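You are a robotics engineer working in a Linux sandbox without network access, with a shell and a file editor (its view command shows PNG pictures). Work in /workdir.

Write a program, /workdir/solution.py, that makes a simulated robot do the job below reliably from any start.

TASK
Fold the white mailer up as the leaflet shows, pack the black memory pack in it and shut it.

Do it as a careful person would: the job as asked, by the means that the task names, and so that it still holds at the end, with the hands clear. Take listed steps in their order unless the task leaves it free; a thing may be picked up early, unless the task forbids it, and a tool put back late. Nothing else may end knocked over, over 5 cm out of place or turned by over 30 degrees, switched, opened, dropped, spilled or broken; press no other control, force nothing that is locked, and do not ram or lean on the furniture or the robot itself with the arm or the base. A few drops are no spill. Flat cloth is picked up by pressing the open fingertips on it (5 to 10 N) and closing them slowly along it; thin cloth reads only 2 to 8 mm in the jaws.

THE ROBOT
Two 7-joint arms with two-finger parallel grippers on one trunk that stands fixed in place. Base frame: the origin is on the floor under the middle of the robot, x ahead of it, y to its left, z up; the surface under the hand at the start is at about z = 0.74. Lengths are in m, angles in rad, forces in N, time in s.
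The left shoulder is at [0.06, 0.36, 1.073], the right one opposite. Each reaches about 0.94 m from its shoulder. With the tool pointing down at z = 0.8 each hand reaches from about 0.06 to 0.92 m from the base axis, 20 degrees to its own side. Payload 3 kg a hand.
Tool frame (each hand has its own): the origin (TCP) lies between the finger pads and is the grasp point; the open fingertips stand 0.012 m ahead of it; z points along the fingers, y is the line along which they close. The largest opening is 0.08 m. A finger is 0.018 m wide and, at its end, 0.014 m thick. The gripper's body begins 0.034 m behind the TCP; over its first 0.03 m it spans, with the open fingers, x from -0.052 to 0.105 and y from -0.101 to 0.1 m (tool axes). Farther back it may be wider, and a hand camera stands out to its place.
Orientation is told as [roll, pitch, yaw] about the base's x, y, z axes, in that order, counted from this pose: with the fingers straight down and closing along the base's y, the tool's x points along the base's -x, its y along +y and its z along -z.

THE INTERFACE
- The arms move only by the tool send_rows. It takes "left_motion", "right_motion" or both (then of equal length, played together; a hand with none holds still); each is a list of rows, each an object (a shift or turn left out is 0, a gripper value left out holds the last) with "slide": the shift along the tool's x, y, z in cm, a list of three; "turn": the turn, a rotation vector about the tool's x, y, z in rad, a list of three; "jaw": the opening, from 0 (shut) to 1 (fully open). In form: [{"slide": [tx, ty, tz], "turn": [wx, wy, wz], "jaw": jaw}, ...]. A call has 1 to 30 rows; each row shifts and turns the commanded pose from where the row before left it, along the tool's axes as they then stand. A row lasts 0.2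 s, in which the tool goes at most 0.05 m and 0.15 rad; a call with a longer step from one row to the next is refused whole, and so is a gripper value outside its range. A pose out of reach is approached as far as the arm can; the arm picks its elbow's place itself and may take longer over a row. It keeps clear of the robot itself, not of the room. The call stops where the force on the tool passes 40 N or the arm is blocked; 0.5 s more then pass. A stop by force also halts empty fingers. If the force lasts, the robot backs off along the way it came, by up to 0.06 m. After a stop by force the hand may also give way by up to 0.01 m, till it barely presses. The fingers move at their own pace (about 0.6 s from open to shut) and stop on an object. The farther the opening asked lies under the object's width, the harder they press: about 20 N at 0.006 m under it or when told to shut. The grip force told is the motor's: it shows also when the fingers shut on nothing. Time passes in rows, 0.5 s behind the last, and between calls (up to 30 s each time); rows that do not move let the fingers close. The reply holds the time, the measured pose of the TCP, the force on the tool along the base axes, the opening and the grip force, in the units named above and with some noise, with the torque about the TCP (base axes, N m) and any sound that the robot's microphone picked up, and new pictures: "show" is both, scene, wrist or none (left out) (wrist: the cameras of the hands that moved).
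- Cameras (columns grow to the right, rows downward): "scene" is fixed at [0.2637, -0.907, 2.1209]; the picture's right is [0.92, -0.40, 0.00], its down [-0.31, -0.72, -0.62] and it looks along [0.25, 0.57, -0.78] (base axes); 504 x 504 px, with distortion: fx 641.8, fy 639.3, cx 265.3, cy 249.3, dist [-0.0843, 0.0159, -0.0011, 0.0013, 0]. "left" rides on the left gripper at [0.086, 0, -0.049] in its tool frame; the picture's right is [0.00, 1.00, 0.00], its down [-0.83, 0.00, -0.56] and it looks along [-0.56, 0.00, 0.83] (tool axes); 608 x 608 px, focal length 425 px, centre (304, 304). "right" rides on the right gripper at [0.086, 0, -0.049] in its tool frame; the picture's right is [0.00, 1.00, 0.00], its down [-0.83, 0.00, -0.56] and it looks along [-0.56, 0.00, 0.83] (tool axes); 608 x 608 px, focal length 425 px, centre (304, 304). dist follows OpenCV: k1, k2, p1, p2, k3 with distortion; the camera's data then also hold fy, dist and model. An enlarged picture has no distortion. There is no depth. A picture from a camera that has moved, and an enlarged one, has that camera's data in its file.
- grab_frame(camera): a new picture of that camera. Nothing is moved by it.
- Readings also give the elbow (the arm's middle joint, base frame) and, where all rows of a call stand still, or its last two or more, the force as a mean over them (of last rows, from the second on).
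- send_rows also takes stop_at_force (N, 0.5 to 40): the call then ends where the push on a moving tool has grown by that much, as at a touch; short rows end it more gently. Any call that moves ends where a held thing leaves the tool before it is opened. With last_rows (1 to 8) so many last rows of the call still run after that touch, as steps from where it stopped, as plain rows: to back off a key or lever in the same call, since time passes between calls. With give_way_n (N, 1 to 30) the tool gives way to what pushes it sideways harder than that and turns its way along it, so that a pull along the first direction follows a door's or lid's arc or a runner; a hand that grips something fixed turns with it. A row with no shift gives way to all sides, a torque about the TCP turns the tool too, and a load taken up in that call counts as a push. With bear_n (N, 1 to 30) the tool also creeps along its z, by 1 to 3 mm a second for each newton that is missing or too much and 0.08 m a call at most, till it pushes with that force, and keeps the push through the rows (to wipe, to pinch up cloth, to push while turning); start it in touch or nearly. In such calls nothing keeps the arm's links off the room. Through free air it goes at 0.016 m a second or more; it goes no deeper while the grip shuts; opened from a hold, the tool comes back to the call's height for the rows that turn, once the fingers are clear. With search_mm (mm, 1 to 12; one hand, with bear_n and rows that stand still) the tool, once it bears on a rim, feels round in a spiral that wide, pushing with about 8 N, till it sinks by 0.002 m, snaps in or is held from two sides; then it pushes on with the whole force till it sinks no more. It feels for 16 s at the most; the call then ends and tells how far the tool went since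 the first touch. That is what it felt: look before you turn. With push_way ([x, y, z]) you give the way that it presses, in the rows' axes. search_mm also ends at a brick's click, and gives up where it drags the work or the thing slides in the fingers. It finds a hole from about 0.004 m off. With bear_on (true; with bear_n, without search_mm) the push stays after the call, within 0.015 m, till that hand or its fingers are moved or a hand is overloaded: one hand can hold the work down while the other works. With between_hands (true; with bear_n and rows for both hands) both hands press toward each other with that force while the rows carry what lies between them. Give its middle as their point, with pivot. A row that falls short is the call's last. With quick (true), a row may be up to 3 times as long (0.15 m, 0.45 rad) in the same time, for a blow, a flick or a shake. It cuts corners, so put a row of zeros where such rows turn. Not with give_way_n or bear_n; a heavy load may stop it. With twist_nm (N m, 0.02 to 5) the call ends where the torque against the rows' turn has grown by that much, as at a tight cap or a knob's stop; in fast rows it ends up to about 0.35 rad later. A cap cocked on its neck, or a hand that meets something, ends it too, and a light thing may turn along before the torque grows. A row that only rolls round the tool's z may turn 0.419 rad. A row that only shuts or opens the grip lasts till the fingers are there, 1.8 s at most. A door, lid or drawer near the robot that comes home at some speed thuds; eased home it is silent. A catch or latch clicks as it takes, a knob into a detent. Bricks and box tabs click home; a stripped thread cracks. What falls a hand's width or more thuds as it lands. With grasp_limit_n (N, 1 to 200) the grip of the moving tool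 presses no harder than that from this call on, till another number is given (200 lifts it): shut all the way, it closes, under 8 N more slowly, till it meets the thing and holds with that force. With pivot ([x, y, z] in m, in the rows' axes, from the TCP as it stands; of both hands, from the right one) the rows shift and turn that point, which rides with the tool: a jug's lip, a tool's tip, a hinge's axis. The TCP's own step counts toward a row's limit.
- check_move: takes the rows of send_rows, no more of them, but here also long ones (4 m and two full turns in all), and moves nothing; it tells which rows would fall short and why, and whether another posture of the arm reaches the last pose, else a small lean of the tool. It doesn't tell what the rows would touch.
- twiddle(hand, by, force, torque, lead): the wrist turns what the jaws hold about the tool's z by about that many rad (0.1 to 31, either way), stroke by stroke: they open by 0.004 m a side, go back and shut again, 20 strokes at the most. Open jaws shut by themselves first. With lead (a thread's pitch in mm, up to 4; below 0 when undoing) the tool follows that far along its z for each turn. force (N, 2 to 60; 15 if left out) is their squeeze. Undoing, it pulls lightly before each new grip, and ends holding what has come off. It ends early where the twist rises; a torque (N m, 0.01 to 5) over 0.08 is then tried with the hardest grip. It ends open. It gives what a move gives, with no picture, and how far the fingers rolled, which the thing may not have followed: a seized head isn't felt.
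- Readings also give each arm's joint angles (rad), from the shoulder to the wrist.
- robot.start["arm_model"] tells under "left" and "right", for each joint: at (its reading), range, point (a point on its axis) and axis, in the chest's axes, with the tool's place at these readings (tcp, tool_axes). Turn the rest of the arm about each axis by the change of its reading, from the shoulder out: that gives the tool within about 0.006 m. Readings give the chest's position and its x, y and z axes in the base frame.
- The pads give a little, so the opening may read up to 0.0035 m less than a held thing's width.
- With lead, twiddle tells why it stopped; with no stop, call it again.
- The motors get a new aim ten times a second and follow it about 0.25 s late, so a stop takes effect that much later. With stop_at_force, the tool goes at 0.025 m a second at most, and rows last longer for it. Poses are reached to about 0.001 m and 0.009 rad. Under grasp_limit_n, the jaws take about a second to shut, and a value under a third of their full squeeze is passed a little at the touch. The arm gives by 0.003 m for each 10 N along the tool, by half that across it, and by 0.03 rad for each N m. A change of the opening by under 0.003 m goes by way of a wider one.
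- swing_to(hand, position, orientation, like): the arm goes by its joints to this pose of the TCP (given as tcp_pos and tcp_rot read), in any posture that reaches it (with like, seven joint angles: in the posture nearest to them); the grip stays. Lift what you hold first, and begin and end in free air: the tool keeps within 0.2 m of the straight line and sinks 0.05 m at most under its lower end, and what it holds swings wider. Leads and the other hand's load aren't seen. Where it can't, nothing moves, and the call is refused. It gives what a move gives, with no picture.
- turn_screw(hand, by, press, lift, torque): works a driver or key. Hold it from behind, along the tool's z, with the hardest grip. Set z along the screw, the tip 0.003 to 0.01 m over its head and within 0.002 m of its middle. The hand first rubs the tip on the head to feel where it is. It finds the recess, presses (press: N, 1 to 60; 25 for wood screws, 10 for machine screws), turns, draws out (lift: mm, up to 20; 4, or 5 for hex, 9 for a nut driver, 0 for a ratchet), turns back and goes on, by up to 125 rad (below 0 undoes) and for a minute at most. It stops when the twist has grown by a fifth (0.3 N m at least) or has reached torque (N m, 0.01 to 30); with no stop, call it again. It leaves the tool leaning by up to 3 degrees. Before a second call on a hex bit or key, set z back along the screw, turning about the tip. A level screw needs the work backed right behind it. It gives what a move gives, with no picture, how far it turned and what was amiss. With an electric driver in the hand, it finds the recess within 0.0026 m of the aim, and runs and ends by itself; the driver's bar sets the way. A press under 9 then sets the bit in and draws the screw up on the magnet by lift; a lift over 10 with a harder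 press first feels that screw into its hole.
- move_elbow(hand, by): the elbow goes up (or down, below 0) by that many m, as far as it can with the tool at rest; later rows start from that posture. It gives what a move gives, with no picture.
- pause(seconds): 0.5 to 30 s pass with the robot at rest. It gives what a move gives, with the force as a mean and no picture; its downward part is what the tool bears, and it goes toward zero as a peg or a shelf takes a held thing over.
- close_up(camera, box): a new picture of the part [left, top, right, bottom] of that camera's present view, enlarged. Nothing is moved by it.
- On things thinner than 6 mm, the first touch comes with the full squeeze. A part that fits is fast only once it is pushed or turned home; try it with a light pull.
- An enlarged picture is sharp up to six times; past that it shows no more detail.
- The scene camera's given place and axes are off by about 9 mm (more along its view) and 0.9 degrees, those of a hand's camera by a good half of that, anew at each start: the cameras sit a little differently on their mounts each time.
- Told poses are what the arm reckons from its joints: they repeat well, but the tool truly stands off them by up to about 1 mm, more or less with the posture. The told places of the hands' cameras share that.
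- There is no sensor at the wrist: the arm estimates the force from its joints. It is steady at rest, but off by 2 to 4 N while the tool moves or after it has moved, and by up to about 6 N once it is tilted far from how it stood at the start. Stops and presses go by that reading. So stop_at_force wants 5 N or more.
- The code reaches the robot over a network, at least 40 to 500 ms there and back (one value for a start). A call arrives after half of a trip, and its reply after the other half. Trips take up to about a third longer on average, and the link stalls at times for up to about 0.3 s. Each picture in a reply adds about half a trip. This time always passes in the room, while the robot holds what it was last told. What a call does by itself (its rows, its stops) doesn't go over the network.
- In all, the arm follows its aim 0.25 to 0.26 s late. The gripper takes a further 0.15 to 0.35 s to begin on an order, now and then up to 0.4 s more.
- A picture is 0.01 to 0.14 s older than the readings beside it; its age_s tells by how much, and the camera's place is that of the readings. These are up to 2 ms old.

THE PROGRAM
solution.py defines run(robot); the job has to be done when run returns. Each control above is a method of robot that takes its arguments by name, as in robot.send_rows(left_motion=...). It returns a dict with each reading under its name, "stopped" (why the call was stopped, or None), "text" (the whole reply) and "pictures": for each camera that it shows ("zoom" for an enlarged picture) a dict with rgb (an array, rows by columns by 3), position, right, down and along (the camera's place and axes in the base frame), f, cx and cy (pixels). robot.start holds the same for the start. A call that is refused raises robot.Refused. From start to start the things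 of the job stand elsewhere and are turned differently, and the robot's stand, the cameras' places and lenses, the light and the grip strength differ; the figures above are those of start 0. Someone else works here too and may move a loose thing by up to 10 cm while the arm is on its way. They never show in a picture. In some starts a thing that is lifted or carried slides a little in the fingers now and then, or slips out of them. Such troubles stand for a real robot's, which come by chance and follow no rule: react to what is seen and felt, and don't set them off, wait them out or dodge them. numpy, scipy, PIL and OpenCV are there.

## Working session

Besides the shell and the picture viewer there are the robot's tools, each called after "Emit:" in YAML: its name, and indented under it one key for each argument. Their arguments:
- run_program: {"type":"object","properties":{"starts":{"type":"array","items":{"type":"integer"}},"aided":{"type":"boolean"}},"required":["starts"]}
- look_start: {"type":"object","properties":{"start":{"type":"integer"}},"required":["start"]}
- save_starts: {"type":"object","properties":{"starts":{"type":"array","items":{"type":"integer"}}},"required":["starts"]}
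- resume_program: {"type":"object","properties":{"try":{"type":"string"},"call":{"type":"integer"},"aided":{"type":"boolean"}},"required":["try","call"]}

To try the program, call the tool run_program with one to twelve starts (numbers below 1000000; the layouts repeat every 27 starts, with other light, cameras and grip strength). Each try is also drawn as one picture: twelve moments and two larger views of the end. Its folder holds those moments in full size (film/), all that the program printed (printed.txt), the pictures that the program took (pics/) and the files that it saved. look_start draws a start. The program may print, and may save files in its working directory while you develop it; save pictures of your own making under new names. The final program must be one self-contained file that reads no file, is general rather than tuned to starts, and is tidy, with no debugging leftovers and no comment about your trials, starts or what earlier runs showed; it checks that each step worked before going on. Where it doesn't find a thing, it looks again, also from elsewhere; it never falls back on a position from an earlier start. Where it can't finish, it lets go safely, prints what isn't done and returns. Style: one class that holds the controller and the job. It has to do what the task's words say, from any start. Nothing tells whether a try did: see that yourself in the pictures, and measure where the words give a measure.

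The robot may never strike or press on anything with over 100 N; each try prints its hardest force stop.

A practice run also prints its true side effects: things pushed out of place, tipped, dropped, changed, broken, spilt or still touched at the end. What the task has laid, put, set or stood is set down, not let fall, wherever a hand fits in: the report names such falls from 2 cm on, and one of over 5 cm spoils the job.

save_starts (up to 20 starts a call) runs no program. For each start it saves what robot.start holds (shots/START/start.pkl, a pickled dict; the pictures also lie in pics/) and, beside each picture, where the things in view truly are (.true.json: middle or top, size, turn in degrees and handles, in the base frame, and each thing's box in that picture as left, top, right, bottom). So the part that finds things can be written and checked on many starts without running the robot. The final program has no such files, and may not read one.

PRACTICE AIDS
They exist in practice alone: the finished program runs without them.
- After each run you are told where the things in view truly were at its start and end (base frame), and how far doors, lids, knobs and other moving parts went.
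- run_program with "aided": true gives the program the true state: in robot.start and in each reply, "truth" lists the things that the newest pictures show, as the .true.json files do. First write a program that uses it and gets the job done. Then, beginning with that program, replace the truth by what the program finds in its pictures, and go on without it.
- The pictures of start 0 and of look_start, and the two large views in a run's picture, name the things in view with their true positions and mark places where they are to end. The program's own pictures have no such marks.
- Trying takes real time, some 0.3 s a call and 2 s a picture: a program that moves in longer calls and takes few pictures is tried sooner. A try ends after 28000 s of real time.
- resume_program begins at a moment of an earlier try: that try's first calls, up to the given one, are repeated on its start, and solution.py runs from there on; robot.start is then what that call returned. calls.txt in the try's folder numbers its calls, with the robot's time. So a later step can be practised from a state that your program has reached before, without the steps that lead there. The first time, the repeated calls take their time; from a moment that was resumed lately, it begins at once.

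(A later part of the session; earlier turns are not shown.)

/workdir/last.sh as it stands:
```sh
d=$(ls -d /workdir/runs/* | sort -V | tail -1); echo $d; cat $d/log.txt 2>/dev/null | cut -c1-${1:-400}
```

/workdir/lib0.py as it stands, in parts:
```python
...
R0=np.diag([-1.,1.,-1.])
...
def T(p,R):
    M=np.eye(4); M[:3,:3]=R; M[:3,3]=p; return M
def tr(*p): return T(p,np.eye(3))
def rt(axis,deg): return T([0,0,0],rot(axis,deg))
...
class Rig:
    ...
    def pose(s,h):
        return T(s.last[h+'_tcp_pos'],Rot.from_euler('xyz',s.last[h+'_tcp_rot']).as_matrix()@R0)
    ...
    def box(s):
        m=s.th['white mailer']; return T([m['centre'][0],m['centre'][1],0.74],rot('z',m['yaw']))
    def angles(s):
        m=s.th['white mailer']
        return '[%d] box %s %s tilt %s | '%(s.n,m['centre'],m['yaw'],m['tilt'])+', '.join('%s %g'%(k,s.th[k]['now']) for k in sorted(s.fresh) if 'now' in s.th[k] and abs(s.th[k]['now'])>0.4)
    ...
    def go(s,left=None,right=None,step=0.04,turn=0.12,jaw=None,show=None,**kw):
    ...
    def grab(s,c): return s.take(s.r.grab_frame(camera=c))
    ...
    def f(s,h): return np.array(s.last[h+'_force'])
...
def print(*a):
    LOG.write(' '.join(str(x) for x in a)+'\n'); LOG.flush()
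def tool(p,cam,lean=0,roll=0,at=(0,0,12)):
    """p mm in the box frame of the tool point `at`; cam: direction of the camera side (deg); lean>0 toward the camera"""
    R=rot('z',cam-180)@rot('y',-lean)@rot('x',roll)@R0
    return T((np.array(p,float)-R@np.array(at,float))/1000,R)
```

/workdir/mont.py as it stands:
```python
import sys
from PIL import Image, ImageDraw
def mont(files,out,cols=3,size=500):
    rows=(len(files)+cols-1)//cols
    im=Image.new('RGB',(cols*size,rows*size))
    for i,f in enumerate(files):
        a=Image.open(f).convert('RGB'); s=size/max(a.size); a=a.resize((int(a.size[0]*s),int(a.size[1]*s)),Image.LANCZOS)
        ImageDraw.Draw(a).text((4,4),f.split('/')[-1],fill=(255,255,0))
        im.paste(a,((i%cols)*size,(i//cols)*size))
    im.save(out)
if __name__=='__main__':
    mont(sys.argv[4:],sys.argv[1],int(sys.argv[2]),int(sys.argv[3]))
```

```bash
cd /workdir; ./last.sh; d=$(ls -d runs/* | tail -1); python3 mont.py v/a.png 4 300 $(ls $d/pics/*_right.png | tail -16)
```

```text
/workdir/runs/009_start4
[ 0.1 -4.3  4.6]
   [3] stopped: stopped in row 3 (right hand): the force on the tool passed its limit at 40 N (the readings are from after the stop); the commanded pose is now the measured one
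[ 1.2 -1.4 -0.1]
[4] box [0.504, -0.034, 0.741] -86.0 tilt 0 | 
   [6] stopped: stopped in row 3 (right hand): the force on the tool passed its limit at 40 N (the readings are from after the stop); the commanded pose is now the measured one
   [7] stopped: stopped in row 3 (right hand): the force on the tool passed its limit at 40 N (the readings are from after the stop); the commanded pose is now the measured one
a [  56.4047 -123.6108    9.4515] [ 3.4 -1.4  0.2] [-1.9  0.5 -1.1] [7] box [0.504, -0.034, 0.741] -86.0 tilt 0 | 
   [8] stopped: stopped in row 4 (right hand): the force on the tool passed its limit at 40 N (the readings are from after the stop); the commanded pose is now the measured one
b [  54.6104 -121.6293    9.3408] [ 4.4 -0.2 -0.8] [-2.9  0.7 -0.5] [8] box [0.504, -0.034, 0.741] -86.0 tilt 0 | 
   [9] stopped: stopped in row 3 (right hand): the force on the tool passed its limit at 40 N (the readings are from after the stop); the commanded pose is now the measured one
b [  54.8171 -121.1386    9.2546] [ 1.6 -0.9 -0.3] [0.5 0.5 0.8] [9] box [0.504, -0.034, 0.741] -86.0 tilt 0 | 
b [ 55.1523 -98.1039  12.2546] [ 1.1  0.3 -2.2] [-1.7  0.4 -0.1] [10] box [0.504, -0.034, 0.741] -86.0 tilt 0 | 
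b [ 54.5782 -90.5455  18.5546] [ 2.5 -1.5 -2.8] [-1.1  0.3 -0.2] [11] box [0.504, -0.034, 0.741] -86.0 tilt 0 | 
back [  54.8503 -115.3132   15.3823] [ 1.9 -0.5 -0.3] [-0.9  0.5  0.5] [12] box [0.504, -0.034, 0.741] -86.0 tilt 0 | 
d [ 55.1034 -70.1324  25.5546] [ 3.6 -0.3 -0.6] [ 0.   0.4 -0.2] [13] box [0.504, -0.034, 0.741] -86.0 tilt 0 | 
back [  55.241  -109.7268   25.5823] [ 2.7 -1.7 -1.4] [-0.2 -1.9  0.7] [14] box [0.504, -0.034, 0.741] -86.0 tilt 0 | 
e [ 54.484  -55.8554  34.3546] [ 2.3 -1.6  0.4] [-0.8  0.4 -0.2] [15] box [0.504, -0.034, 0.741] -86.0 tilt 0 | 
back [  54.4861 -100.4516   34.6823] [ 2.3 -1.1 -0.6] [-0.8 -1.4 -1. ] [16] box [0.504, -0.034, 0.741] -86.0 tilt 0 | 
10 s [  54.4861 -100.4516   34.6823] [ 2.3 -1.1 -0.6] [-0.8 -1.4 -1. ] [17] box [0.504, -0.034, 0.741] -86.0 tilt 0 | 
   [18] right hand out of reach, approached as far as the arm can: row 6 (row 6: the arm would meet the other arm; short by 0.009 m and 0.052 rad)
   [18] right off by 0.0280 0.178
f [ 55.0755 -56.1965  39.6546] [ 2.4 -1.3 -0.5] [-0.3 -0.9 -0.5] [18] box [0.504, -0.034, 0.741] -86.0 tilt 0 | 
   [19] right hand out of reach, approached as far as the arm can: row 7 (row 7: the arm would meet the robot's body; short by 0.008 m and 0.017 rad)
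   [19] right off by 0.0211 0.148
back [  54.8891 -109.8159   42.3122] [ 1.9 -0.2 -1.9] [-1.4 -1.5  0.2] [19] box [0.504, -0.034, 0.741] -86.0 tilt 0 | 
   [20] right hand out of reach, approached as far as the arm can: row 7 (row 7: the arm would meet the other arm; short by 0.006 m and 0.035 rad)
   [20] right off by 0.0465 0.366
g [ 55.2404 -54.0211  39.6487] [ 3.  -1.4 -0.1] [-1.1 -0.3 -1.3] [20] box [0.504, -0.034, 0.741] -86.0 tilt 0 | 
   [21] right hand out of reach, approached as far as the arm can: row 4 (row 4: the arm would meet the robot's body; short by 0.007 m and 0.07 rad)
   [21] right off by 0.0187 0.300
back [ 55.2307 -75.7521  62.6533] [ 3.4  0.  -0.5] [-1.4  0.6  0.3] [21] box [0.504, -0.034, 0.741] -86.0 tilt 0 | 
10 s [ 55.2307 -75.7521  62.6533] [ 3.4  0.  -0.5] [-1.4  0.6  0.3] [22] box [0.504, -0.034, 0.741] -86.0 tilt 0 | 
```

View /workdir/v/a.png

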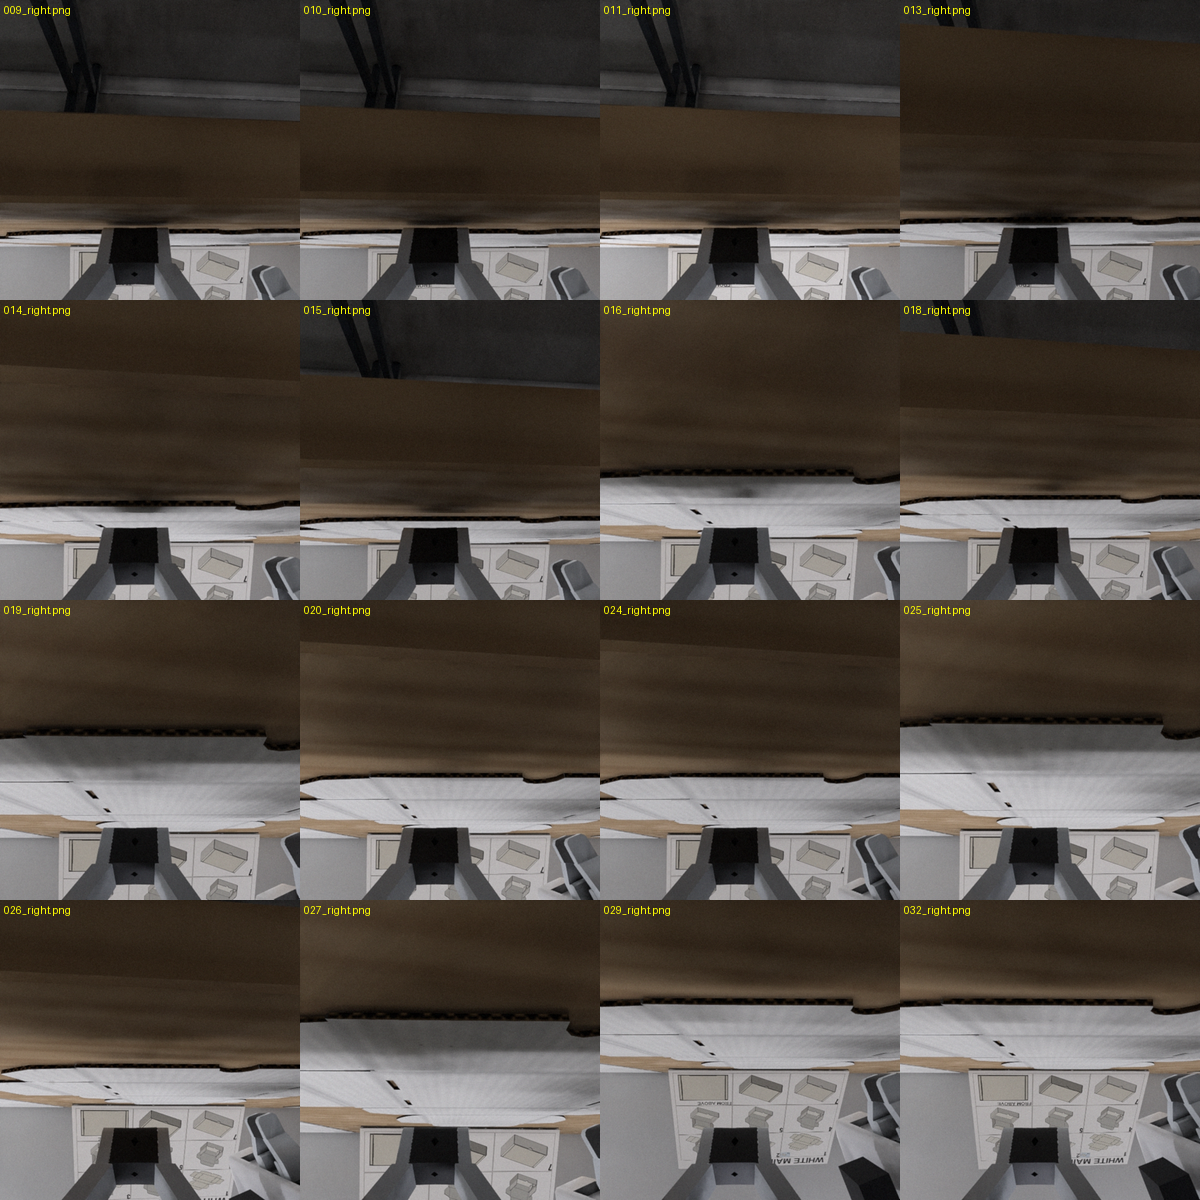

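```bash
cd /workdir; cat > e5.py <<'E'
def run(robot):
    g=Rig(robot); B=g.box(); h='right'
    up=lambda M,h: tr(0,0,h)@M
    D=tool([0,0,3],-90)
    st=lambda s: print(s,g.cmd[h][:3,3]*1000,g.pose(h)[:3,3]*1000,g.f(h),np.array(g.last[h+'_moment']),g.last['clock'])
    g.go(right=up(B@D,0.03),left=T([0.45,0.3,1.0],R0))
    g.go(right=up(B@D,0.003),step=0.01); st('free')
    g.go(right=up(B@D,-0.002),step=0.005); st('down')
    for i in range(6):
        g.go(right=tr(-0.001,0,0)@g.cmd[h]); st('-x')
    g.grab(h); print(g.angles())
    for i in range(6):
        g.go(right=tr(0.0015,0,0)@g.cmd[h]); st('+x')
    g.grab(h); print(g.angles())
    for i in range(5):
        g.go(right=tr(0,0.0015,0)@g.cmd[h]); st('+y')
    g.grab(h); print(g.angles())
    g.go(right=tr(0,0,0.004)@g.cmd[h]); st('up')
    g.go(right=[g.cmd[h]]*5,bear_n=4); st('bear')
    r=g.go(right=tr(-0.04,0,0)@g.cmd[h],step=0.003,bear_n=4,show='wrist'); st('bear -x'); print(g.angles()); print(r['text'][-400:])
    g.go(right=tr(0.04,0,0)@g.cmd[h],step=0.008,bear_n=4,show='wrist'); st('bear +x'); print(g.angles())
    g.go(right=g.cmd[h]@rt('z',30),turn=0.05,bear_n=4,show='wrist'); st('bear rot'); print(g.angles())
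E
cat lib0.py e5.py > solution.py
```

```text
(no output)
```

Emit:
run_program:
  starts: [4]
  aided: true

```text
start 4: the program ran to its end; ended at 31 s after 28 calls; force stops 1, the hardest at 40 N; side effects: mailer is still touched; picture: runs/010_start4/film.png
truly, at the start (base frame, m): white mailer middle [0.509, -0.034, 0.741], turned -86.0 degrees; black memory pack middle [0.559, 0.238, 0.753], turned 174.0 degrees; white mailer inside top [0.513, -0.034, 0.743], turned -86.0 degrees; steel stick middle [0.563, 0.436, 0.784], turned -90.0 degrees; white dust washer middle [0.563, 0.362, 0.746], turned 90.0 degrees; red ball knob middle [0.639, 0.43, 0.758], turned 90.0 degrees; white mailer right outer wall middle [0.516, -0.154, 0.741], turned to -0.0 degrees (shut 90.0, open 0.0); pink stick holder middle [0.563, 0.436, 0.747], turned -90.0 degrees; microswitch middle [0.496, 0.378, 0.745], turned -93.0 degrees; white mailer right wall top middle [0.518, -0.184, 0.741], turned to 0.0 degrees (shut 90.0, open 0.0); white mailer right back ear middle [0.598, -0.143, 0.741], turned to 0.0 degrees (shut 90.0, open 0.0); white mailer right inner wall middle [0.52, -0.213, 0.741], turned to 0.0 degrees (shut 90.0, open 0.0); white mailer right front ear middle [0.435, -0.154, 0.741], turned to -0.0 degrees (shut 90.0, open 0.0); microswitch middle [0.496, 0.446, 0.745], turned -81.0 degrees; white mailer back wall middle [0.592, -0.029, 0.741], turned to -0.0 degrees (shut 90.0, open 0.0); white mailer front wall middle [0.426, -0.039, 0.741], turned to 0.0 degrees (shut 90.0, open 0.0)
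truly, at the end (base frame, m): white mailer middle [0.497, -0.029, 0.741], turned -88.0 degrees; black memory pack middle [0.559, 0.238, 0.753], turned 174.0 degrees; white mailer inside top [0.501, -0.028, 0.743], turned -88.0 degrees; white mailer front wall middle [0.414, -0.031, 0.742], turned to 0.1 degrees (shut 90.0, open 0.0); white mailer back wall middle [0.58, -0.026, 0.741], turned to -0.0 degrees (shut 90.0, open 0.0); white mailer right outer wall middle [0.501, -0.148, 0.742], turned to 0.0 degrees (shut 90.0, open 0.0); white mailer right front ear middle [0.419, -0.146, 0.742], turned to 0.0 degrees (shut 90.0, open 0.0); white mailer left back ear middle [0.574, 0.089, 0.742], turned to 0.0 degrees (shut 90.0, open 0.0); white mailer right back ear middle [0.582, -0.14, 0.742], turned to 0.0 degrees (shut 90.0, open 0.0); white mailer right wall top middle [0.502, -0.178, 0.742], turned to -0.0 degrees (shut 90.0, open 0.0); white mailer left inner wall middle [0.491, 0.151, 0.742], turned to -0.0 degrees (shut 90.0, open 0.0); white mailer lid middle [0.661, -0.023, 0.741], turned to 0.0 degrees (shut 90.0, open 0.0); white mailer right inner wall middle [0.502, -0.208, 0.742], turned to -0.0 degrees (shut 90.0, open 0.0); white mailer left lid wing middle [0.659, 0.078, 0.742], turned to 0.0 degrees (shut 90.0, open 0.0); white mailer right lid wing middle [0.665, -0.124, 0.742], turned to 0.0 degrees (shut 90.0, open 0.0); white mailer tuck flap middle [0.739, -0.021, 0.742], turned to -0.0 degrees (shut 90.0, open 0.0)
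truly, parts that move: white mailer right outer wall turns from 90 (shut) to 0 (open) degrees: -0 at the start, -0 to 0.1 on the way, 0 at the end; white mailer right wall top turns from 90 (shut) to 0 (open) degrees: 0 at the start, 0 to 0 on the way, -0 at the end; white mailer right back ear turns from 90 (shut) to 0 (open) degrees: 0 at the start, 0 to 0 on the way, 0 at the end; white mailer right inner wall turns from 90 (shut) to 0 (open) degrees: 0 at the start, 0 to 0 on the way, -0 at the end; white mailer right front ear turns from 90 (shut) to 0 (open) degrees: -0 at the start, -0 to -0 on the way, 0 at the end; white mailer back wall turns from 90 (shut) to 0 (open) degrees: -0 at the start, -0 to -0 on the way, -0 at the end; white mailer front wall turns from 90 (shut) to 0 (open) degrees: 0 at the start, 0 to 0.1 on the way, 0.1 at the end; white mailer left outer wall turns from 90 (shut) to 0 (open) degrees: -0 at the start, -0 to -0 on the way, 0 at the end
```

```bash
cd /workdir; ./last.sh
```

```text
/workdir/runs/010_start4
free [509. -34. 758.] [509.  -34.2 758.5] [ 1.2 -2.1 -0.2] [0.17 0.06 0.09] 3.3
down [509. -34. 753.] [509.2 -34.  755.3] [-0.8 -1.6  3.4] [0.04 0.01 0.  ] 4.2
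-x [508. -34. 753.] [508.9 -34.2 755.3] [ 0.8 -0.9  3.5] [ 0.09 -0.02 -0.03] 5.1
-x [507. -34. 753.] [508.7 -34.2 755.3] [1.6 0.2 3.3] [ 0.06  0.01 -0.01] 6.0
-x [506. -34. 753.] [507.1 -34.  755.3] [ 1.9 -2.3  3.7] [0.22 0.18 0.12] 6.9
-x [505. -34. 753.] [505.6 -33.9 755.2] [ 2.  -2.8  4.7] [ 0.16  0.13 -0.02] 7.7
-x [504. -34. 753.] [505.2 -33.9 755.2] [ 3.8 -1.8  3.4] [ 0.1   0.23 -0.09] 8.6
-x [503. -34. 753.] [504.  -33.8 755.2] [ 4.7 -2.3  3.6] [ 0.17  0.24 -0.05] 9.5
[10] box [0.506, -0.034, 0.741] -86.0 tilt 0 | 
+x [504.5 -34.  753. ] [504.  -33.8 755.2] [ 1.9 -2.3  5.2] [ 0.08  0.3  -0.04] 10.6
+x [506. -34. 753.] [505.2 -34.1 755.3] [ 1.1 -1.7  6.1] [0.15 0.27 0.  ] 11.5
+x [507.5 -34.  753. ] [506.8 -33.8 754.9] [-0.9 -1.2  5.5] [0.07 0.15 0.01] 12.4
+x [509. -34. 753.] [508.4 -34.  755.3] [-1.8 -1.2  6.6] [0.14 0.11 0.15] 13.3
+x [510.5 -34.  753. ] [510.1 -33.9 755.4] [-1.6 -2.5  5.5] [-0.05  0.02 -0.03] 14.1
+x [512. -34. 753.] [511.1 -34.1 755.3] [-1.9 -2.2  4.7] [ 0.05  0.07 -0.11] 15.0
[17] box [0.51, -0.034, 0.741] -86.0 tilt 0 | 
+y [512.  -32.5 753. ] [512.3 -33.2 755.2] [-0.4 -2.3  4.3] [0.05 0.18 0.05] 16.2
+y [512. -31. 753.] [512.2 -31.  755.4] [ 2.1 -4.3  5.1] [0.19 0.31 0.13] 17.1
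+y [512.  -29.5 753. ] [512.4 -30.  755.3] [ 3.1 -3.7  5.9] [0.1  0.2  0.17] 17.9
+y [512. -28. 753.] [512.5 -28.6 755.3] [ 2.7 -4.3  5.3] [0.21 0.27 0.27] 19.0
+y [512.  -26.5 753. ] [512.  -26.9 755.2] [ 2.6 -4.1  4. ] [0.36 0.2  0.21] 19.8
[23] box [0.511, -0.031, 0.741] -86.0 tilt 0 | 
up [512.  -26.5 757. ] [511.8 -26.9 756.8] [ 0.9 -3.  -1.3] [0.31 0.11 0.03] 21.0
bear [512.2 -26.6 755.3] [512.2 -26.6 755.3] [-0.1 -2.6  3.5] [0.18 0.25 0.06] 22.7
bear -x [472.1 -26.3 755. ] [472.1 -26.3 755. ] [ 5.5 -4.1  6. ] [ 0.36  0.21 -0.11] 26.1
[26] box [0.496, -0.03, 0.741] -87.0 tilt 0 | 
0.07]
right_force: [5.5, -4.1, 6.0]
right_moment: [0.36, 0.21, -0.11]
right_opening: 0.08
right_finger_force: 0.0
right_joint angles: [0.578, 0.562, 0.084, 2.244, -0.138, 0.339, 0.71]
right_elbow: [0.2553, -0.2238, 1.2971]
right joints allow a turn about the tool's z of: [2.269, -5.061]
chest position: [-0.0001, 0.0001, 1.0731]
chest axes: [[1.0, 0.0, 0.0001], [0.0, 1.0, 0.0], [-0.0001, 0.0, 1.0]]
   [27] stopped: stopped in row 3 (right hand): the force on the tool passed its limit at 40 N (the readings are from after the stop); the commanded pose is now the measured one
bear +x [478.7 -26.5 755.3] [478.7 -26.5 755.3] [ 1.5 -2.3  0.6] [ 0.12  0.22 -0.05] 27.4
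[27] box [0.498, -0.03, 0.741] -86.0 tilt 0 | 
bear rot [479.6 -25.8 755.3] [479.6 -25.8 755.3] [ 0.7 -4.4  5.5] [0.38 0.21 0.18] 30.4
[28] box [0.497, -0.029, 0.741] -88.0 tilt 0 | 
```

```bash
cd /workdir
cat > e2.py <<'E'
def run(robot):
    g=Rig(robot)
    up=lambda M,h: tr(0,0,h)@M
    for k,(inter,dth) in enumerate(((2.5,2.0),(4,2.0),(3,4.0))):
        B=g.box()
        H=B@tool([35,25,3],90,20,at=(9,0,12))
        W=lambda v,z,lean=0: B@tool([35,v,z],-90,lean,at=(-9,0,12))
        loc=lambda: (np.linalg.inv(B)@g.pose('left')@[-0.009,0,0.012,1])[:3]*1000
        st=lambda s: print(s,loc(),g.f('left'),g.f('right'),g.angles())
        g.go(right=up(H,0.04),left=up(W(-116,0),0.04),jaw=0)
        g.go(right=up(H,0.004),left=up(W(-116,0),0.004))
        g.go(right=up(H,-0.006),left=W(-113,0.0),step=0.002); st('a')
        g.go(left=W(-109.5+inter,0.0),step=0.001); st('touch')
        arc=lambda t: W(-56.5-53*np.cos(np.radians(t))+inter,53*np.sin(np.radians(t)),0)
        g.go(left=[arc(t) for t in np.arange(dth,24.1,dth)],show='wrist'); st('b')
        if g.th['front wall']['now']>10: break
        g.go(right=up(H,0.04),left=up(g.cmd['left'],0.02),show='wrist')
    else: return
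    g.go(left=[arc(t) for t in np.arange(26,40.1,2)],show='wrist'); st('b')
    g.go(left=W(-80,34,15),step=0.003,show='wrist'); st('c')
    g.go(left=W(-110,25,15),step=0.01,show='wrist'); st('back')
    g.go(left=W(-58,35,15),step=0.005,show='wrist'); st('e')
    g.go(left=W(-110,35,15),step=0.01,show='wrist'); st('back')
    robot.pause(seconds=10); g.grab('left'); st('10 s')
E
cat lib0.py e2.py > solution.py
```

```text
(no output)
```

Emit:
run_program:
  starts: [26]
  aided: true

```text
start 26: the program ran to its end; ended at 39 s after 18 calls; force stops 0; side effects: none; picture: runs/011_start26/film.png
truly, at the start (base frame, m): white mailer middle [0.594, -0.12, 0.741], turned -178.0 degrees; black memory pack middle [0.563, 0.139, 0.753], turned 50.0 degrees; white mailer inside top [0.594, -0.124, 0.743], turned -178.0 degrees; microswitch middle [0.545, 0.227, 0.745], turned -97.0 degrees; white mailer right back ear middle [0.482, -0.206, 0.741], turned to 0.0 degrees (shut 90.0, open 0.0); microswitch middle [0.596, 0.227, 0.745], turned -93.0 degrees; white mailer right lid wing middle [0.499, -0.289, 0.741], turned to 0.0 degrees (shut 90.0, open 0.0); microswitch middle [0.544, 0.296, 0.745], turned -86.0 degrees; white mailer back wall middle [0.597, -0.203, 0.741], turned to -0.0 degrees (shut 90.0, open 0.0); white mailer lid middle [0.6, -0.284, 0.741], turned to -0.0 degrees (shut 90.0, open 0.0); white mailer right outer wall middle [0.474, -0.124, 0.741], turned to -0.0 degrees (shut 90.0, open 0.0); microswitch middle [0.596, 0.296, 0.745], turned -81.0 degrees; steel stick middle [0.663, 0.286, 0.784], turned -90.0 degrees; white mailer right wall top middle [0.444, -0.126, 0.741], turned to -0.0 degrees (shut 90.0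, open 0.0); white dust washer middle [0.663, 0.212, 0.746], turned 90.0 degrees; white mailer right inner wall middle [0.415, -0.127, 0.741], turned to -0.0 degrees (shut 90.0, open 0.0)
truly, at the end (base frame, m): white mailer middle [0.595, -0.121, 0.742], turned -178.0 degrees; black memory pack middle [0.563, 0.139, 0.753], turned 50.0 degrees; white mailer inside top [0.595, -0.125, 0.743], turned -178.0 degrees; white mailer front wall middle [0.591, -0.038, 0.742], turned to 1.2 degrees (shut 90.0, open 0.0); white mailer back wall middle [0.598, -0.204, 0.742], turned to 0.0 degrees (shut 90.0, open 0.0); white mailer right front ear middle [0.477, -0.044, 0.742], turned to 0.0 degrees (shut 90.0, open 0.0); white mailer right outer wall middle [0.475, -0.126, 0.742], turned to 0.0 degrees (shut 90.0, open 0.0); white mailer right back ear middle [0.483, -0.207, 0.742], turned to 0.0 degrees (shut 90.0, open 0.0); white mailer right wall top middle [0.445, -0.127, 0.742], turned to -0.0 degrees (shut 90.0, open 0.0); white mailer right inner wall middle [0.416, -0.128, 0.742], turned to -0.0 degrees (shut 90.0, open 0.0); white mailer lid middle [0.601, -0.285, 0.742], turned to -0.0 degrees (shut 90.0, open 0.0); white mailer left front ear middle [0.706, -0.035, 0.742], turned to -0.0 degrees (shut 90.0, open 0.0); white mailer left outer wall middle [0.715, -0.116, 0.742], turned to 0.0 degrees (shut 90.0, open 0.0); white mailer right lid wing middle [0.5, -0.29, 0.742], turned to 0.0 degrees (shut 90.0, open 0.0); white mailer left back ear middle [0.713, -0.198, 0.742], turned to 0.0 degrees (shut 90.0, open 0.0); white mailer left wall top middle [0.744, -0.115, 0.742], turned to -0.0 degrees (shut 90.0, open 0.0)
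truly, parts that move: white mailer right back ear turns from 90 (shut) to 0 (open) degrees: 0 at the start, 0 to 0 on the way, 0 at the end; white mailer right lid wing turns from 90 (shut) to 0 (open) degrees: 0 at the start, 0 to 0 on the way, 0 at the end; white mailer back wall turns from 90 (shut) to 0 (open) degrees: -0 at the start, -0 to -0 on the way, 0 at the end; white mailer lid turns from 90 (shut) to 0 (open) degrees: -0 at the start, -0 to -0 on the way, -0 at the end; white mailer right outer wall turns from 90 (shut) to 0 (open) degrees: -0 at the start, -0 to -0 on the way, 0 at the end; white mailer right wall top turns from 90 (shut) to 0 (open) degrees: -0 at the start, -0 to -0 on the way, -0 at the end; white mailer right inner wall turns from 90 (shut) to 0 (open) degrees: -0 at the start, -0 to -0 on the way, -0 at the end; white mailer front wall turns from 90 (shut) to 0 (open) degrees: 0 at the start, 0 to 1.2 on the way, 1.2 at the end
```

```bash
cd /workdir; ./last.sh
```

```text
/workdir/runs/011_start26
   [3] right off by 0.0063 0.006
a [  34.7139 -112.9877    0.2   ] [-2.   1.5  1.3] [-7.8 -1.2 16.6] [3] box [0.594, -0.12, 0.741] -178.0 tilt 0 | 
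touch [  34.8182 -109.526    -0.0269] [-1.9  7.1  1.7] [-6.4 -1.7 15.9] [4] box [0.594, -0.12, 0.741] -178.0 tilt 0 | 
b [  35.0664 -102.8938   21.1   ] [-0.6  1.2 -0.6] [-5.3 -1.  14.8] [5] box [0.594, -0.12, 0.741] -178.0 tilt 0 | front wall 0.8
   [9] right off by 0.0061 0.000
a [  35.3855 -113.8116    0.2   ] [-1.1  0.3 -0.1] [-7.  -1.4 14.7] [9] box [0.594, -0.12, 0.741] -178.0 tilt 0 | front wall 0.8
touch [  34.9286 -109.2296    0.1731] [-1.7  8.3  4.5] [-6.7 -1.9 13.9] [10] box [0.594, -0.12, 0.741] -178.0 tilt 0 | front wall 0.8
b [  35.5254 -101.2088   21.    ] [0.  0.  0.7] [-6.2 -2.1 14.7] [11] box [0.595, -0.121, 0.741] -178.0 tilt 0 | 
   [15] right off by 0.0060 0.000
a [  35.1032 -113.3014    0.3   ] [-0.8  0.8  1.6] [-5.6  0.1 14.4] [15] box [0.595, -0.121, 0.741] -178.0 tilt 0 | 
touch [  35.1394 -109.4243    0.182 ] [-1.   7.1  2.1] [-5.5 -0.7 14. ] [16] box [0.595, -0.121, 0.741] -178.0 tilt 0 | 
b [  34.9664 -102.8903   20.9   ] [ 0.3  0.9 -0.5] [-4.8 -0.8 14.5] [17] box [0.595, -0.121, 0.741] -178.0 tilt 0 | front wall 1.2
```

```bash
cd /workdir; cat > e6.py <<'E'
def run(robot):
    g=Rig(robot); B=g.box(); h='right'
    up=lambda M,h: tr(0,0,h)@M
    g.go(left=T([0.45,0.3,1.0],R0),right=g.cmd['right'],jaw={'right':0})
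    def touch(M):
        g.go(right=up(M,0.012)); g.go(right=up(M,0.003),step=0.01)
        g.go(right=up(M,-0.004),step=0.002); z=g.pose(h); return z
    for lean in (0,-10,-20,-30,-40,-48):
        M=B@tool([0,-10,3],-90,lean*-1 if False else lean,at=(8.5*np.sign(lean),0,11))
        M=B@tool([0,-10,3],180+45*0,lean,at=(8.5*np.sign(lean),0,11)) if False else B@tool([0,-10,3],0,-0,at=(0,0,12)) if False else M
        if lean==0: M=B@tool([0,-10,3],-90,0)
        P=touch(M); n=P[:3,:3].T@[0,0,-1]
        print('lean',lean,'n',n,'support mm %.2f'%((P[2,3]-0.743)*1000),g.f(h))
        if lean in(0,-30,-40,-48):
            g.go(right=tr(0,0,0.002)@g.cmd[h])
            g.go(right=tr(0,0.02,0)@g.cmd[h],step=0.002); f=g.f(h); p=g.pose(h)[:3,3]-P[:3,3]
            g.go(right=up(g.cmd[h],0.03),show='wrist'); print('   drag',p*1000,f,g.angles()); B=g.box()
        else: g.go(right=up(g.cmd[h],0.03))
    for roll in (8,16):
        M=B@tool([0,-10,3],-90,0,roll,at=(0,-14,12))
        P=touch(M); n=P[:3,:3].T@[0,0,-1]
        print('roll',roll,'n',n,'support mm %.2f'%((P[2,3]-0.743)*1000),g.f(h))
        if roll==16:
            g.go(right=tr(0,0,0.002)@g.cmd[h])
            g.go(right=tr(0,-0.02,0)@g.cmd[h],step=0.002); f=g.f(h); p=g.pose(h)[:3,3]-P[:3,3]
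            g.go(right=up(g.cmd[h],0.03),show='wrist'); print('   drag',p*1000,f,g.angles()); B=g.box()
        else: g.go(right=up(g.cmd[h],0.03))
E
sed -i 's/M=B@tool(\[0,-10,3\],-90,lean\*-1 if False else lean,at=(8.5\*np.sign(lean),0,11))/M=B@tool([0,-10,3],-125,lean,at=(8.5*np.sign(lean),0,11))/; /180+45/d' e6.py; cat lib0.py e6.py > solution.py
```

```text
(no output)
```

Emit:
run_program:
  starts: [4]
  aided: true

```text
start 4: the program ran to its end; ended at 58 s after 43 calls; force stops 0; side effects: none; picture: runs/012_start4/film.png
truly, at the start (base frame, m): white mailer middle [0.509, -0.034, 0.741], turned -86.0 degrees; black memory pack middle [0.559, 0.238, 0.753], turned 174.0 degrees; white mailer inside top [0.513, -0.034, 0.743], turned -86.0 degrees; steel stick middle [0.563, 0.436, 0.784], turned -90.0 degrees; white dust washer middle [0.563, 0.362, 0.746], turned 90.0 degrees; red ball knob middle [0.639, 0.43, 0.758], turned 90.0 degrees; white mailer right outer wall middle [0.516, -0.154, 0.741], turned to -0.0 degrees (shut 90.0, open 0.0); pink stick holder middle [0.563, 0.436, 0.747], turned -90.0 degrees; microswitch middle [0.496, 0.378, 0.745], turned -93.0 degrees; white mailer right wall top middle [0.518, -0.184, 0.741], turned to 0.0 degrees (shut 90.0, open 0.0); white mailer right back ear middle [0.598, -0.143, 0.741], turned to 0.0 degrees (shut 90.0, open 0.0); white mailer right inner wall middle [0.52, -0.213, 0.741], turned to 0.0 degrees (shut 90.0, open 0.0); white mailer right front ear middle [0.435, -0.154, 0.741], turned to -0.0 degrees (shut 90.0, open 0.0); microswitch middle [0.496, 0.446, 0.745], turned -81.0 degrees; white mailer back wall middle [0.592, -0.029, 0.741], turned to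 -0.0 degrees (shut 90.0, open 0.0); white mailer front wall middle [0.426, -0.039, 0.741], turned to 0.0 degrees (shut 90.0, open 0.0)
truly, at the end (base frame, m): white mailer middle [0.513, -0.003, 0.741], turned -87.0 degrees; black memory pack middle [0.559, 0.239, 0.753], turned 173.0 degrees; white mailer inside top [0.517, -0.002, 0.743], turned -87.0 degrees; white mailer front wall middle [0.43, -0.007, 0.742], turned to 0.1 degrees (shut 90.0, open 0.0); white mailer back wall middle [0.596, 0.002, 0.741], turned to -0.0 degrees (shut 90.0, open 0.0); white mailer right outer wall middle [0.519, -0.122, 0.742], turned to 0.0 degrees (shut 90.0, open 0.0); white mailer left outer wall middle [0.507, 0.117, 0.742], turned to 0.0 degrees (shut 90.0, open 0.0); white mailer right front ear middle [0.437, -0.121, 0.742], turned to 0.0 degrees (shut 90.0, open 0.0); white mailer left front ear middle [0.426, 0.108, 0.742], turned to 0.0 degrees (shut 90.0, open 0.0); white mailer right back ear middle [0.6, -0.113, 0.742], turned to 0.0 degrees (shut 90.0, open 0.0); white mailer right wall top middle [0.521, -0.152, 0.742], turned to -0.0 degrees (shut 90.0, open 0.0); white mailer left back ear middle [0.589, 0.116, 0.742], turned to 0.0 degrees (shut 90.0, open 0.0); white mailer left wall top middle [0.505, 0.147, 0.742], turned to 0.0 degrees (shut 90.0, open 0.0); white mailer lid middle [0.677, 0.006, 0.742], turned to 0.0 degrees (shut 90.0, open 0.0); white mailer right inner wall middle [0.522, -0.181, 0.742], turned to -0.0 degrees (shut 90.0, open 0.0); white mailer left inner wall middle [0.504, 0.176, 0.742], turned to -0.0 degrees (shut 90.0, open 0.0)
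truly, parts that move: white mailer right outer wall turns from 90 (shut) to 0 (open) degrees: -0 at the start, -0 to -0 on the way, 0 at the end; white mailer right wall top turns from 90 (shut) to 0 (open) degrees: 0 at the start, 0 to 0 on the way, -0 at the end; white mailer right back ear turns from 90 (shut) to 0 (open) degrees: 0 at the start, 0 to 0 on the way, 0 at the end; white mailer right inner wall turns from 90 (shut) to 0 (open) degrees: 0 at the start, 0 to 0 on the way, -0 at the end; white mailer right front ear turns from 90 (shut) to 0 (open) degrees: -0 at the start, -0 to -0 on the way, 0 at the end; white mailer back wall turns from 90 (shut) to 0 (open) degrees: -0 at the start, -0 to -0 on the way, -0 at the end; white mailer front wall turns from 90 (shut) to 0 (open) degrees: 0 at the start, 0 to 0.1 on the way, 0.1 at the end; white mailer left inner wall turns from 90 (shut) to 0 (open) degrees: 0 at the start, 0 to 0 on the way, -0 at the end
```

```bash
cd /workdir; ./last.sh | grep -v "off by 0.00"
```

```text
/workdir/runs/012_start4
lean 0 n [0.003 0.    1.   ] support mm 12.20 [-0.7 -3.7  9.6]
   drag [-0.4 19.6  0. ] [ 2.  -5.   6.5] [7] box [0.51, -0.025, 0.741] -87.0 tilt 0 | 
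lean -10 n [-0.1702  0.002   0.9854] support mm 13.30 [-4.8 -5.8 10.8]
lean -20 n [-0.3382  0.0019  0.9411] support mm 14.20 [-2.6 -5.  11.6]
lean -30 n [-0.4986 -0.0017  0.8668] support mm 14.70 [-4.4 -5.1 10.7]
   drag [ 1.7 18.   0.1] [ 0.3 -7.2  8.3] [21] box [0.511, -0.012, 0.742] -87.0 tilt 0 | 
lean -40 n [-0.6427 -0.0031  0.7661] support mm 14.90 [-6.2 -7.1 11.2]
   drag [ 1.  19.7 -0.1] [-0.7 -7.   9.3] [27] box [0.512, 0.004, 0.742] -88.0 tilt 0 | 
lean -48 n [-0.7433 -0.002   0.6689] support mm 14.50 [-2.  -4.3  8.3]
   drag [ 0.8 18.5  0. ] [-1.6 -7.7  6.2] [33] box [0.512, 0.006, 0.742] -88.0 tilt 0 | 
roll 8 n [ 0.002  -0.1376  0.9905] support mm 13.30 [-2.7 -2.   5.8]
roll 16 n [-0.     -0.2725  0.9622] support mm 14.80 [-0.2 -2.5  7.3]
   drag [ -0.2 -19.9   0.4] [1.1 0.2 1.7] [43] box [0.513, -0.003, 0.741] -87.0 tilt 0 | 
```

```bash
cd /workdir
cat > e2.py <<'E'
def run(robot):
    g=Rig(robot)
    up=lambda M,h: tr(0,0,h)@M
    B=g.box()
    H=B@tool([35,30,3],90,20,at=(9,0,12))
    g.go(right=up(H,0.04),left=up(B@tool([35,-120,0],-90),0.04),jaw=0)
    g.go(right=up(H,0.004)); g.go(right=up(H,-0.006),step=0.002)
    for inter,z0,lean,dz in ((1.5,0.4,0,1),(2.5,0.4,0,1),(4,0.4,0,1),(2.5,0.4,-6,1),(2.5,0.9,3,1),(2.5,0.4,0,4),(2.5,-0.7,0,1),(2.5,0.4,-15,1)):
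        B=g.box()
        W=lambda v,z: B@tool([35,v,z],-90,lean,at=(-8.7,0,12))
        loc=lambda: ((np.linalg.inv(B)@g.pose('left')@[-0.0087,0,0.012,1])[1:3]*1000).round(1)
        g.go(left=[W(-116,8),W(-114,1)],step=0.01); g.go(left=W(-112,z0),step=0.001); f0=g.f('left')
        g.go(left=W(-109.5+inter,z0),step=0.001); s='%s %s %s'%((inter,z0,lean,dz),loc(),(g.f('left')-f0)[1:])
        for z in (3,7):
            g.go(left=W(-109.5+inter+0.05*z,z),step=dz/1000,show='wrist'); s+=' | %s %s %s'%(loc(),(g.f('left')-f0)[1:],g.th['front wall']['now'])
        print(s)
        g.go(left=W(-116,8),show='wrist'); print('     ',g.angles())
E
cat lib0.py e2.py > solution.py
```

```text
(no output)
```

Emit:
run_program:
  starts: [26]
  aided: true

```text
start 26: the program ran to its end; ended at 93 s after 51 calls; force stops 0; side effects: mailer is still touched; picture: runs/013_start26/film.png
truly, at the start (base frame, m): white mailer middle [0.594, -0.12, 0.741], turned -178.0 degrees; black memory pack middle [0.563, 0.139, 0.753], turned 50.0 degrees; white mailer inside top [0.594, -0.124, 0.743], turned -178.0 degrees; microswitch middle [0.545, 0.227, 0.745], turned -97.0 degrees; white mailer right back ear middle [0.482, -0.206, 0.741], turned to 0.0 degrees (shut 90.0, open 0.0); microswitch middle [0.596, 0.227, 0.745], turned -93.0 degrees; white mailer right lid wing middle [0.499, -0.289, 0.741], turned to 0.0 degrees (shut 90.0, open 0.0); microswitch middle [0.544, 0.296, 0.745], turned -86.0 degrees; white mailer back wall middle [0.597, -0.203, 0.741], turned to -0.0 degrees (shut 90.0, open 0.0); white mailer lid middle [0.6, -0.284, 0.741], turned to -0.0 degrees (shut 90.0, open 0.0); white mailer right outer wall middle [0.474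, -0.124, 0.741], turned to -0.0 degrees (shut 90.0, open 0.0); microswitch middle [0.596, 0.296, 0.745], turned -81.0 degrees; steel stick middle [0.663, 0.286, 0.784], turned -90.0 degrees; white mailer right wall top middle [0.444, -0.126, 0.741], turned to -0.0 degrees (shut 90.0, open 0.0); white dust washer middle [0.663, 0.212, 0.746], turned 90.0 degrees; white mailer right inner wall middle [0.415, -0.127, 0.741], turned to -0.0 degrees (shut 90.0, open 0.0)
truly, at the end (base frame, m): white mailer middle [0.595, -0.121, 0.741], turned -178.0 degrees; black memory pack middle [0.563, 0.139, 0.753], turned 50.0 degrees; white mailer inside top [0.596, -0.125, 0.743], turned -178.0 degrees; white mailer front wall middle [0.592, -0.038, 0.742], turned to 0.9 degrees (shut 90.0, open 0.0); white mailer back wall middle [0.598, -0.204, 0.741], turned to 0.0 degrees (shut 90.0, open 0.0); white mailer right outer wall middle [0.475, -0.125, 0.742], turned to 0.0 degrees (shut 90.0, open 0.0); white mailer right front ear middle [0.478, -0.044, 0.742], turned to 0.0 degrees (shut 90.0, open 0.0); white mailer right back ear middle [0.484, -0.207, 0.742], turned to 0.0 degrees (shut 90.0, open 0.0); white mailer right wall top middle [0.446, -0.126, 0.742], turned to -0.0 degrees (shut 90.0, open 0.0); white mailer lid middle [0.601, -0.285, 0.742], turned to -0.0 degrees (shut 90.0, open 0.0); white mailer right inner wall middle [0.416, -0.128, 0.742], turned to -0.0 degrees (shut 90.0, open 0.0); white mailer right lid wing middle [0.5, -0.29, 0.742], turned to 0.0 degrees (shut 90.0, open 0.0); white mailer left outer wall middle [0.715, -0.116, 0.742], turned to 0.0 degrees (shut 90.0, open 0.0); white mailer left front ear middle [0.707, -0.035, 0.742], turned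 to -0.0 degrees (shut 90.0, open 0.0); white mailer left back ear middle [0.713, -0.198, 0.742], turned to 0.0 degrees (shut 90.0, open 0.0); white mailer left wall top middle [0.745, -0.115, 0.742], turned to -0.0 degrees (shut 90.0, open 0.0)
truly, parts that move: white mailer right back ear turns from 90 (shut) to 0 (open) degrees: 0 at the start, 0 to 0 on the way, 0 at the end; white mailer right lid wing turns from 90 (shut) to 0 (open) degrees: 0 at the start, 0 to 0 on the way, 0 at the end; white mailer back wall turns from 90 (shut) to 0 (open) degrees: -0 at the start, -0 to -0 on the way, 0 at the end; white mailer lid turns from 90 (shut) to 0 (open) degrees: -0 at the start, -0 to -0 on the way, -0 at the end; white mailer right outer wall turns from 90 (shut) to 0 (open) degrees: -0 at the start, -0 to -0 on the way, 0 at the end; white mailer right wall top turns from 90 (shut) to 0 (open) degrees: -0 at the start, -0 to -0 on the way, -0 at the end; white mailer right inner wall turns from 90 (shut) to 0 (open) degrees: -0 at the start, -0 to -0 on the way, -0 at the end; white mailer front wall turns from 90 (shut) to 0 (open) degrees: 0 at the start, 0 to 5.5 on the way, 0.9 at the end
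```

```bash
cd /workdir; ./last.sh | grep -v "off by 0.00"
```

```text
/workdir/runs/013_start26
(1.5, 0.4, 0, 1) [-109.8    0.2] [2.  0.5] | [-109.6    2.1] [ 3.7 -1. ] 2.0 | [-107.9    6.9] [0.3 0.6] 1.2
      [9] box [0.594, -0.12, 0.741] -178.0 tilt 0 | front wall 1.2
(2.5, 0.4, 0, 1) [-109.3    0.3] [5.1 0.2] | [-109.4    2. ] [ 4.6 -0.6] 2.5 | [-106.6    6.9] [-0.3 -1.3] 1.3
      [15] box [0.594, -0.12, 0.741] -178.0 tilt 0 | front wall 1.3
(4, 0.4, 0, 1) [-108.8    0.3] [ 5.6 -1. ] | [-108.4    2.1] [ 5.5 -2.1] 2.3 | [-108.2    5.6] [ 4.6 -1.4] 5.5
      [21] box [0.595, -0.121, 0.741] -178.0 tilt 0 | front wall 0.5
(2.5, 0.4, -6, 1) [-109.8    0.5] [5.9 1.3] | [-109.9    2.5] [6.8 1.7] 2.2 | [-106.6    7.1] [0.4 0.9] 0.9
      [27] box [0.595, -0.121, 0.741] -178.0 tilt 0 | front wall 0.9
(2.5, 0.9, 3, 1) [-109.5    1.1] [6.3 0.8] | [-109.3    2.5] [8.5 1.4] 2.0 | [-109.2    5.8] [ 7.3 -0.5] 5.2
      [33] box [0.595, -0.121, 0.741] -178.0 tilt 0 | front wall 0.6
(2.5, 0.4, 0, 4) [-109.5    0.4] [5.7 2.3] | [-109.4    1.9] [5.9 1. ] 1.6 | [-109.4    5.1] [ 4.9 -1. ] 5.0
      [39] box [0.595, -0.121, 0.741] -178.0 tilt 0 | front wall 0.6
(2.5, -0.7, 0, 1) [-109.5   -0. ] [4.9 1. ] | [-109.5    1.3] [ 2.6 -4.1] 1.6 | [-109.5    4.1] [ 2.4 -5.4] 4.3
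      [45] box [0.595, -0.121, 0.741] -178.0 tilt 0 | front wall 0.9
   [46] left hand out of reach, approached as far as the arm can: row 4 (row 4: the arm would meet the other arm; short by 0.005 m and 0.0 rad)
   [48] left off by 0.0102 0.035
   [49] left off by 0.0107 0.035
   [50] left off by 0.0106 0.035
(2.5, 0.4, -15, 1) [-115.2    5.9] [0.  0.3] | [-115.4    8.8] [-0.8 -0.4] 0.9 | [-115.1   12.8] [-1.4 -1.1] 0.9
   [51] left off by 0.0110 0.035
      [51] box [0.595, -0.121, 0.741] -178.0 tilt 0 | front wall 0.9
```

```bash
cd /workdir; cat > e2.py <<'E'
def run(robot):
    g=Rig(robot)
    up=lambda M,h: tr(0,0,h)@M
    B=g.box()
    H=B@tool([35,20,3],90,25,at=(8.7,0,12))
    g.go(right=up(H,0.04),left=up(B@tool([35,-120,0],-90),0.04),jaw=0)
    g.go(right=up(H,0.004)); g.go(right=up(H,-0.009),step=0.002)
    W=lambda v,z,lean=0: B@tool([35,v,z],-90,lean,at=(-8.7,0,12))
    loc=lambda: ((np.linalg.inv(B)@g.pose('left')@[-0.0087,0,0.012,1])[1:3]*1000).round(1)
    st=lambda s: print(s,loc(),g.f('left'),g.f('right'),g.angles())
    g.go(left=[W(-116,8),W(-114,1)],step=0.01); g.go(left=W(-112,0.3),step=0.001); st('free')
    inter=7
    g.go(left=W(-109.5+inter,0.0),step=0.001); st('touch')
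    arc=lambda t,l=0: W(-56.5-53*np.cos(np.radians(t))+inter,53*np.sin(np.radians(t)),l)
    for a in (8,16,24,32,40):
        g.go(left=[arc(t) for t in np.arange(a-6,a+.1,2)],show='wrist'); st('arc %d'%a)
        if g.th['front wall']['now']<2: return
    g.go(left=W(-80,34,15),step=0.003,show='wrist'); st('c')
    g.go(left=W(-110,25,15),step=0.01,show='wrist'); st('back')
    g.go(left=W(-58,35,20),step=0.005,show='wrist'); st('e')
    g.go(left=W(-110,35,20),step=0.01,show='wrist'); st('back')
    robot.pause(seconds=10); g.grab('left'); st('10 s')
E
cat lib0.py e2.py > solution.py
```

```text
(no output)
```

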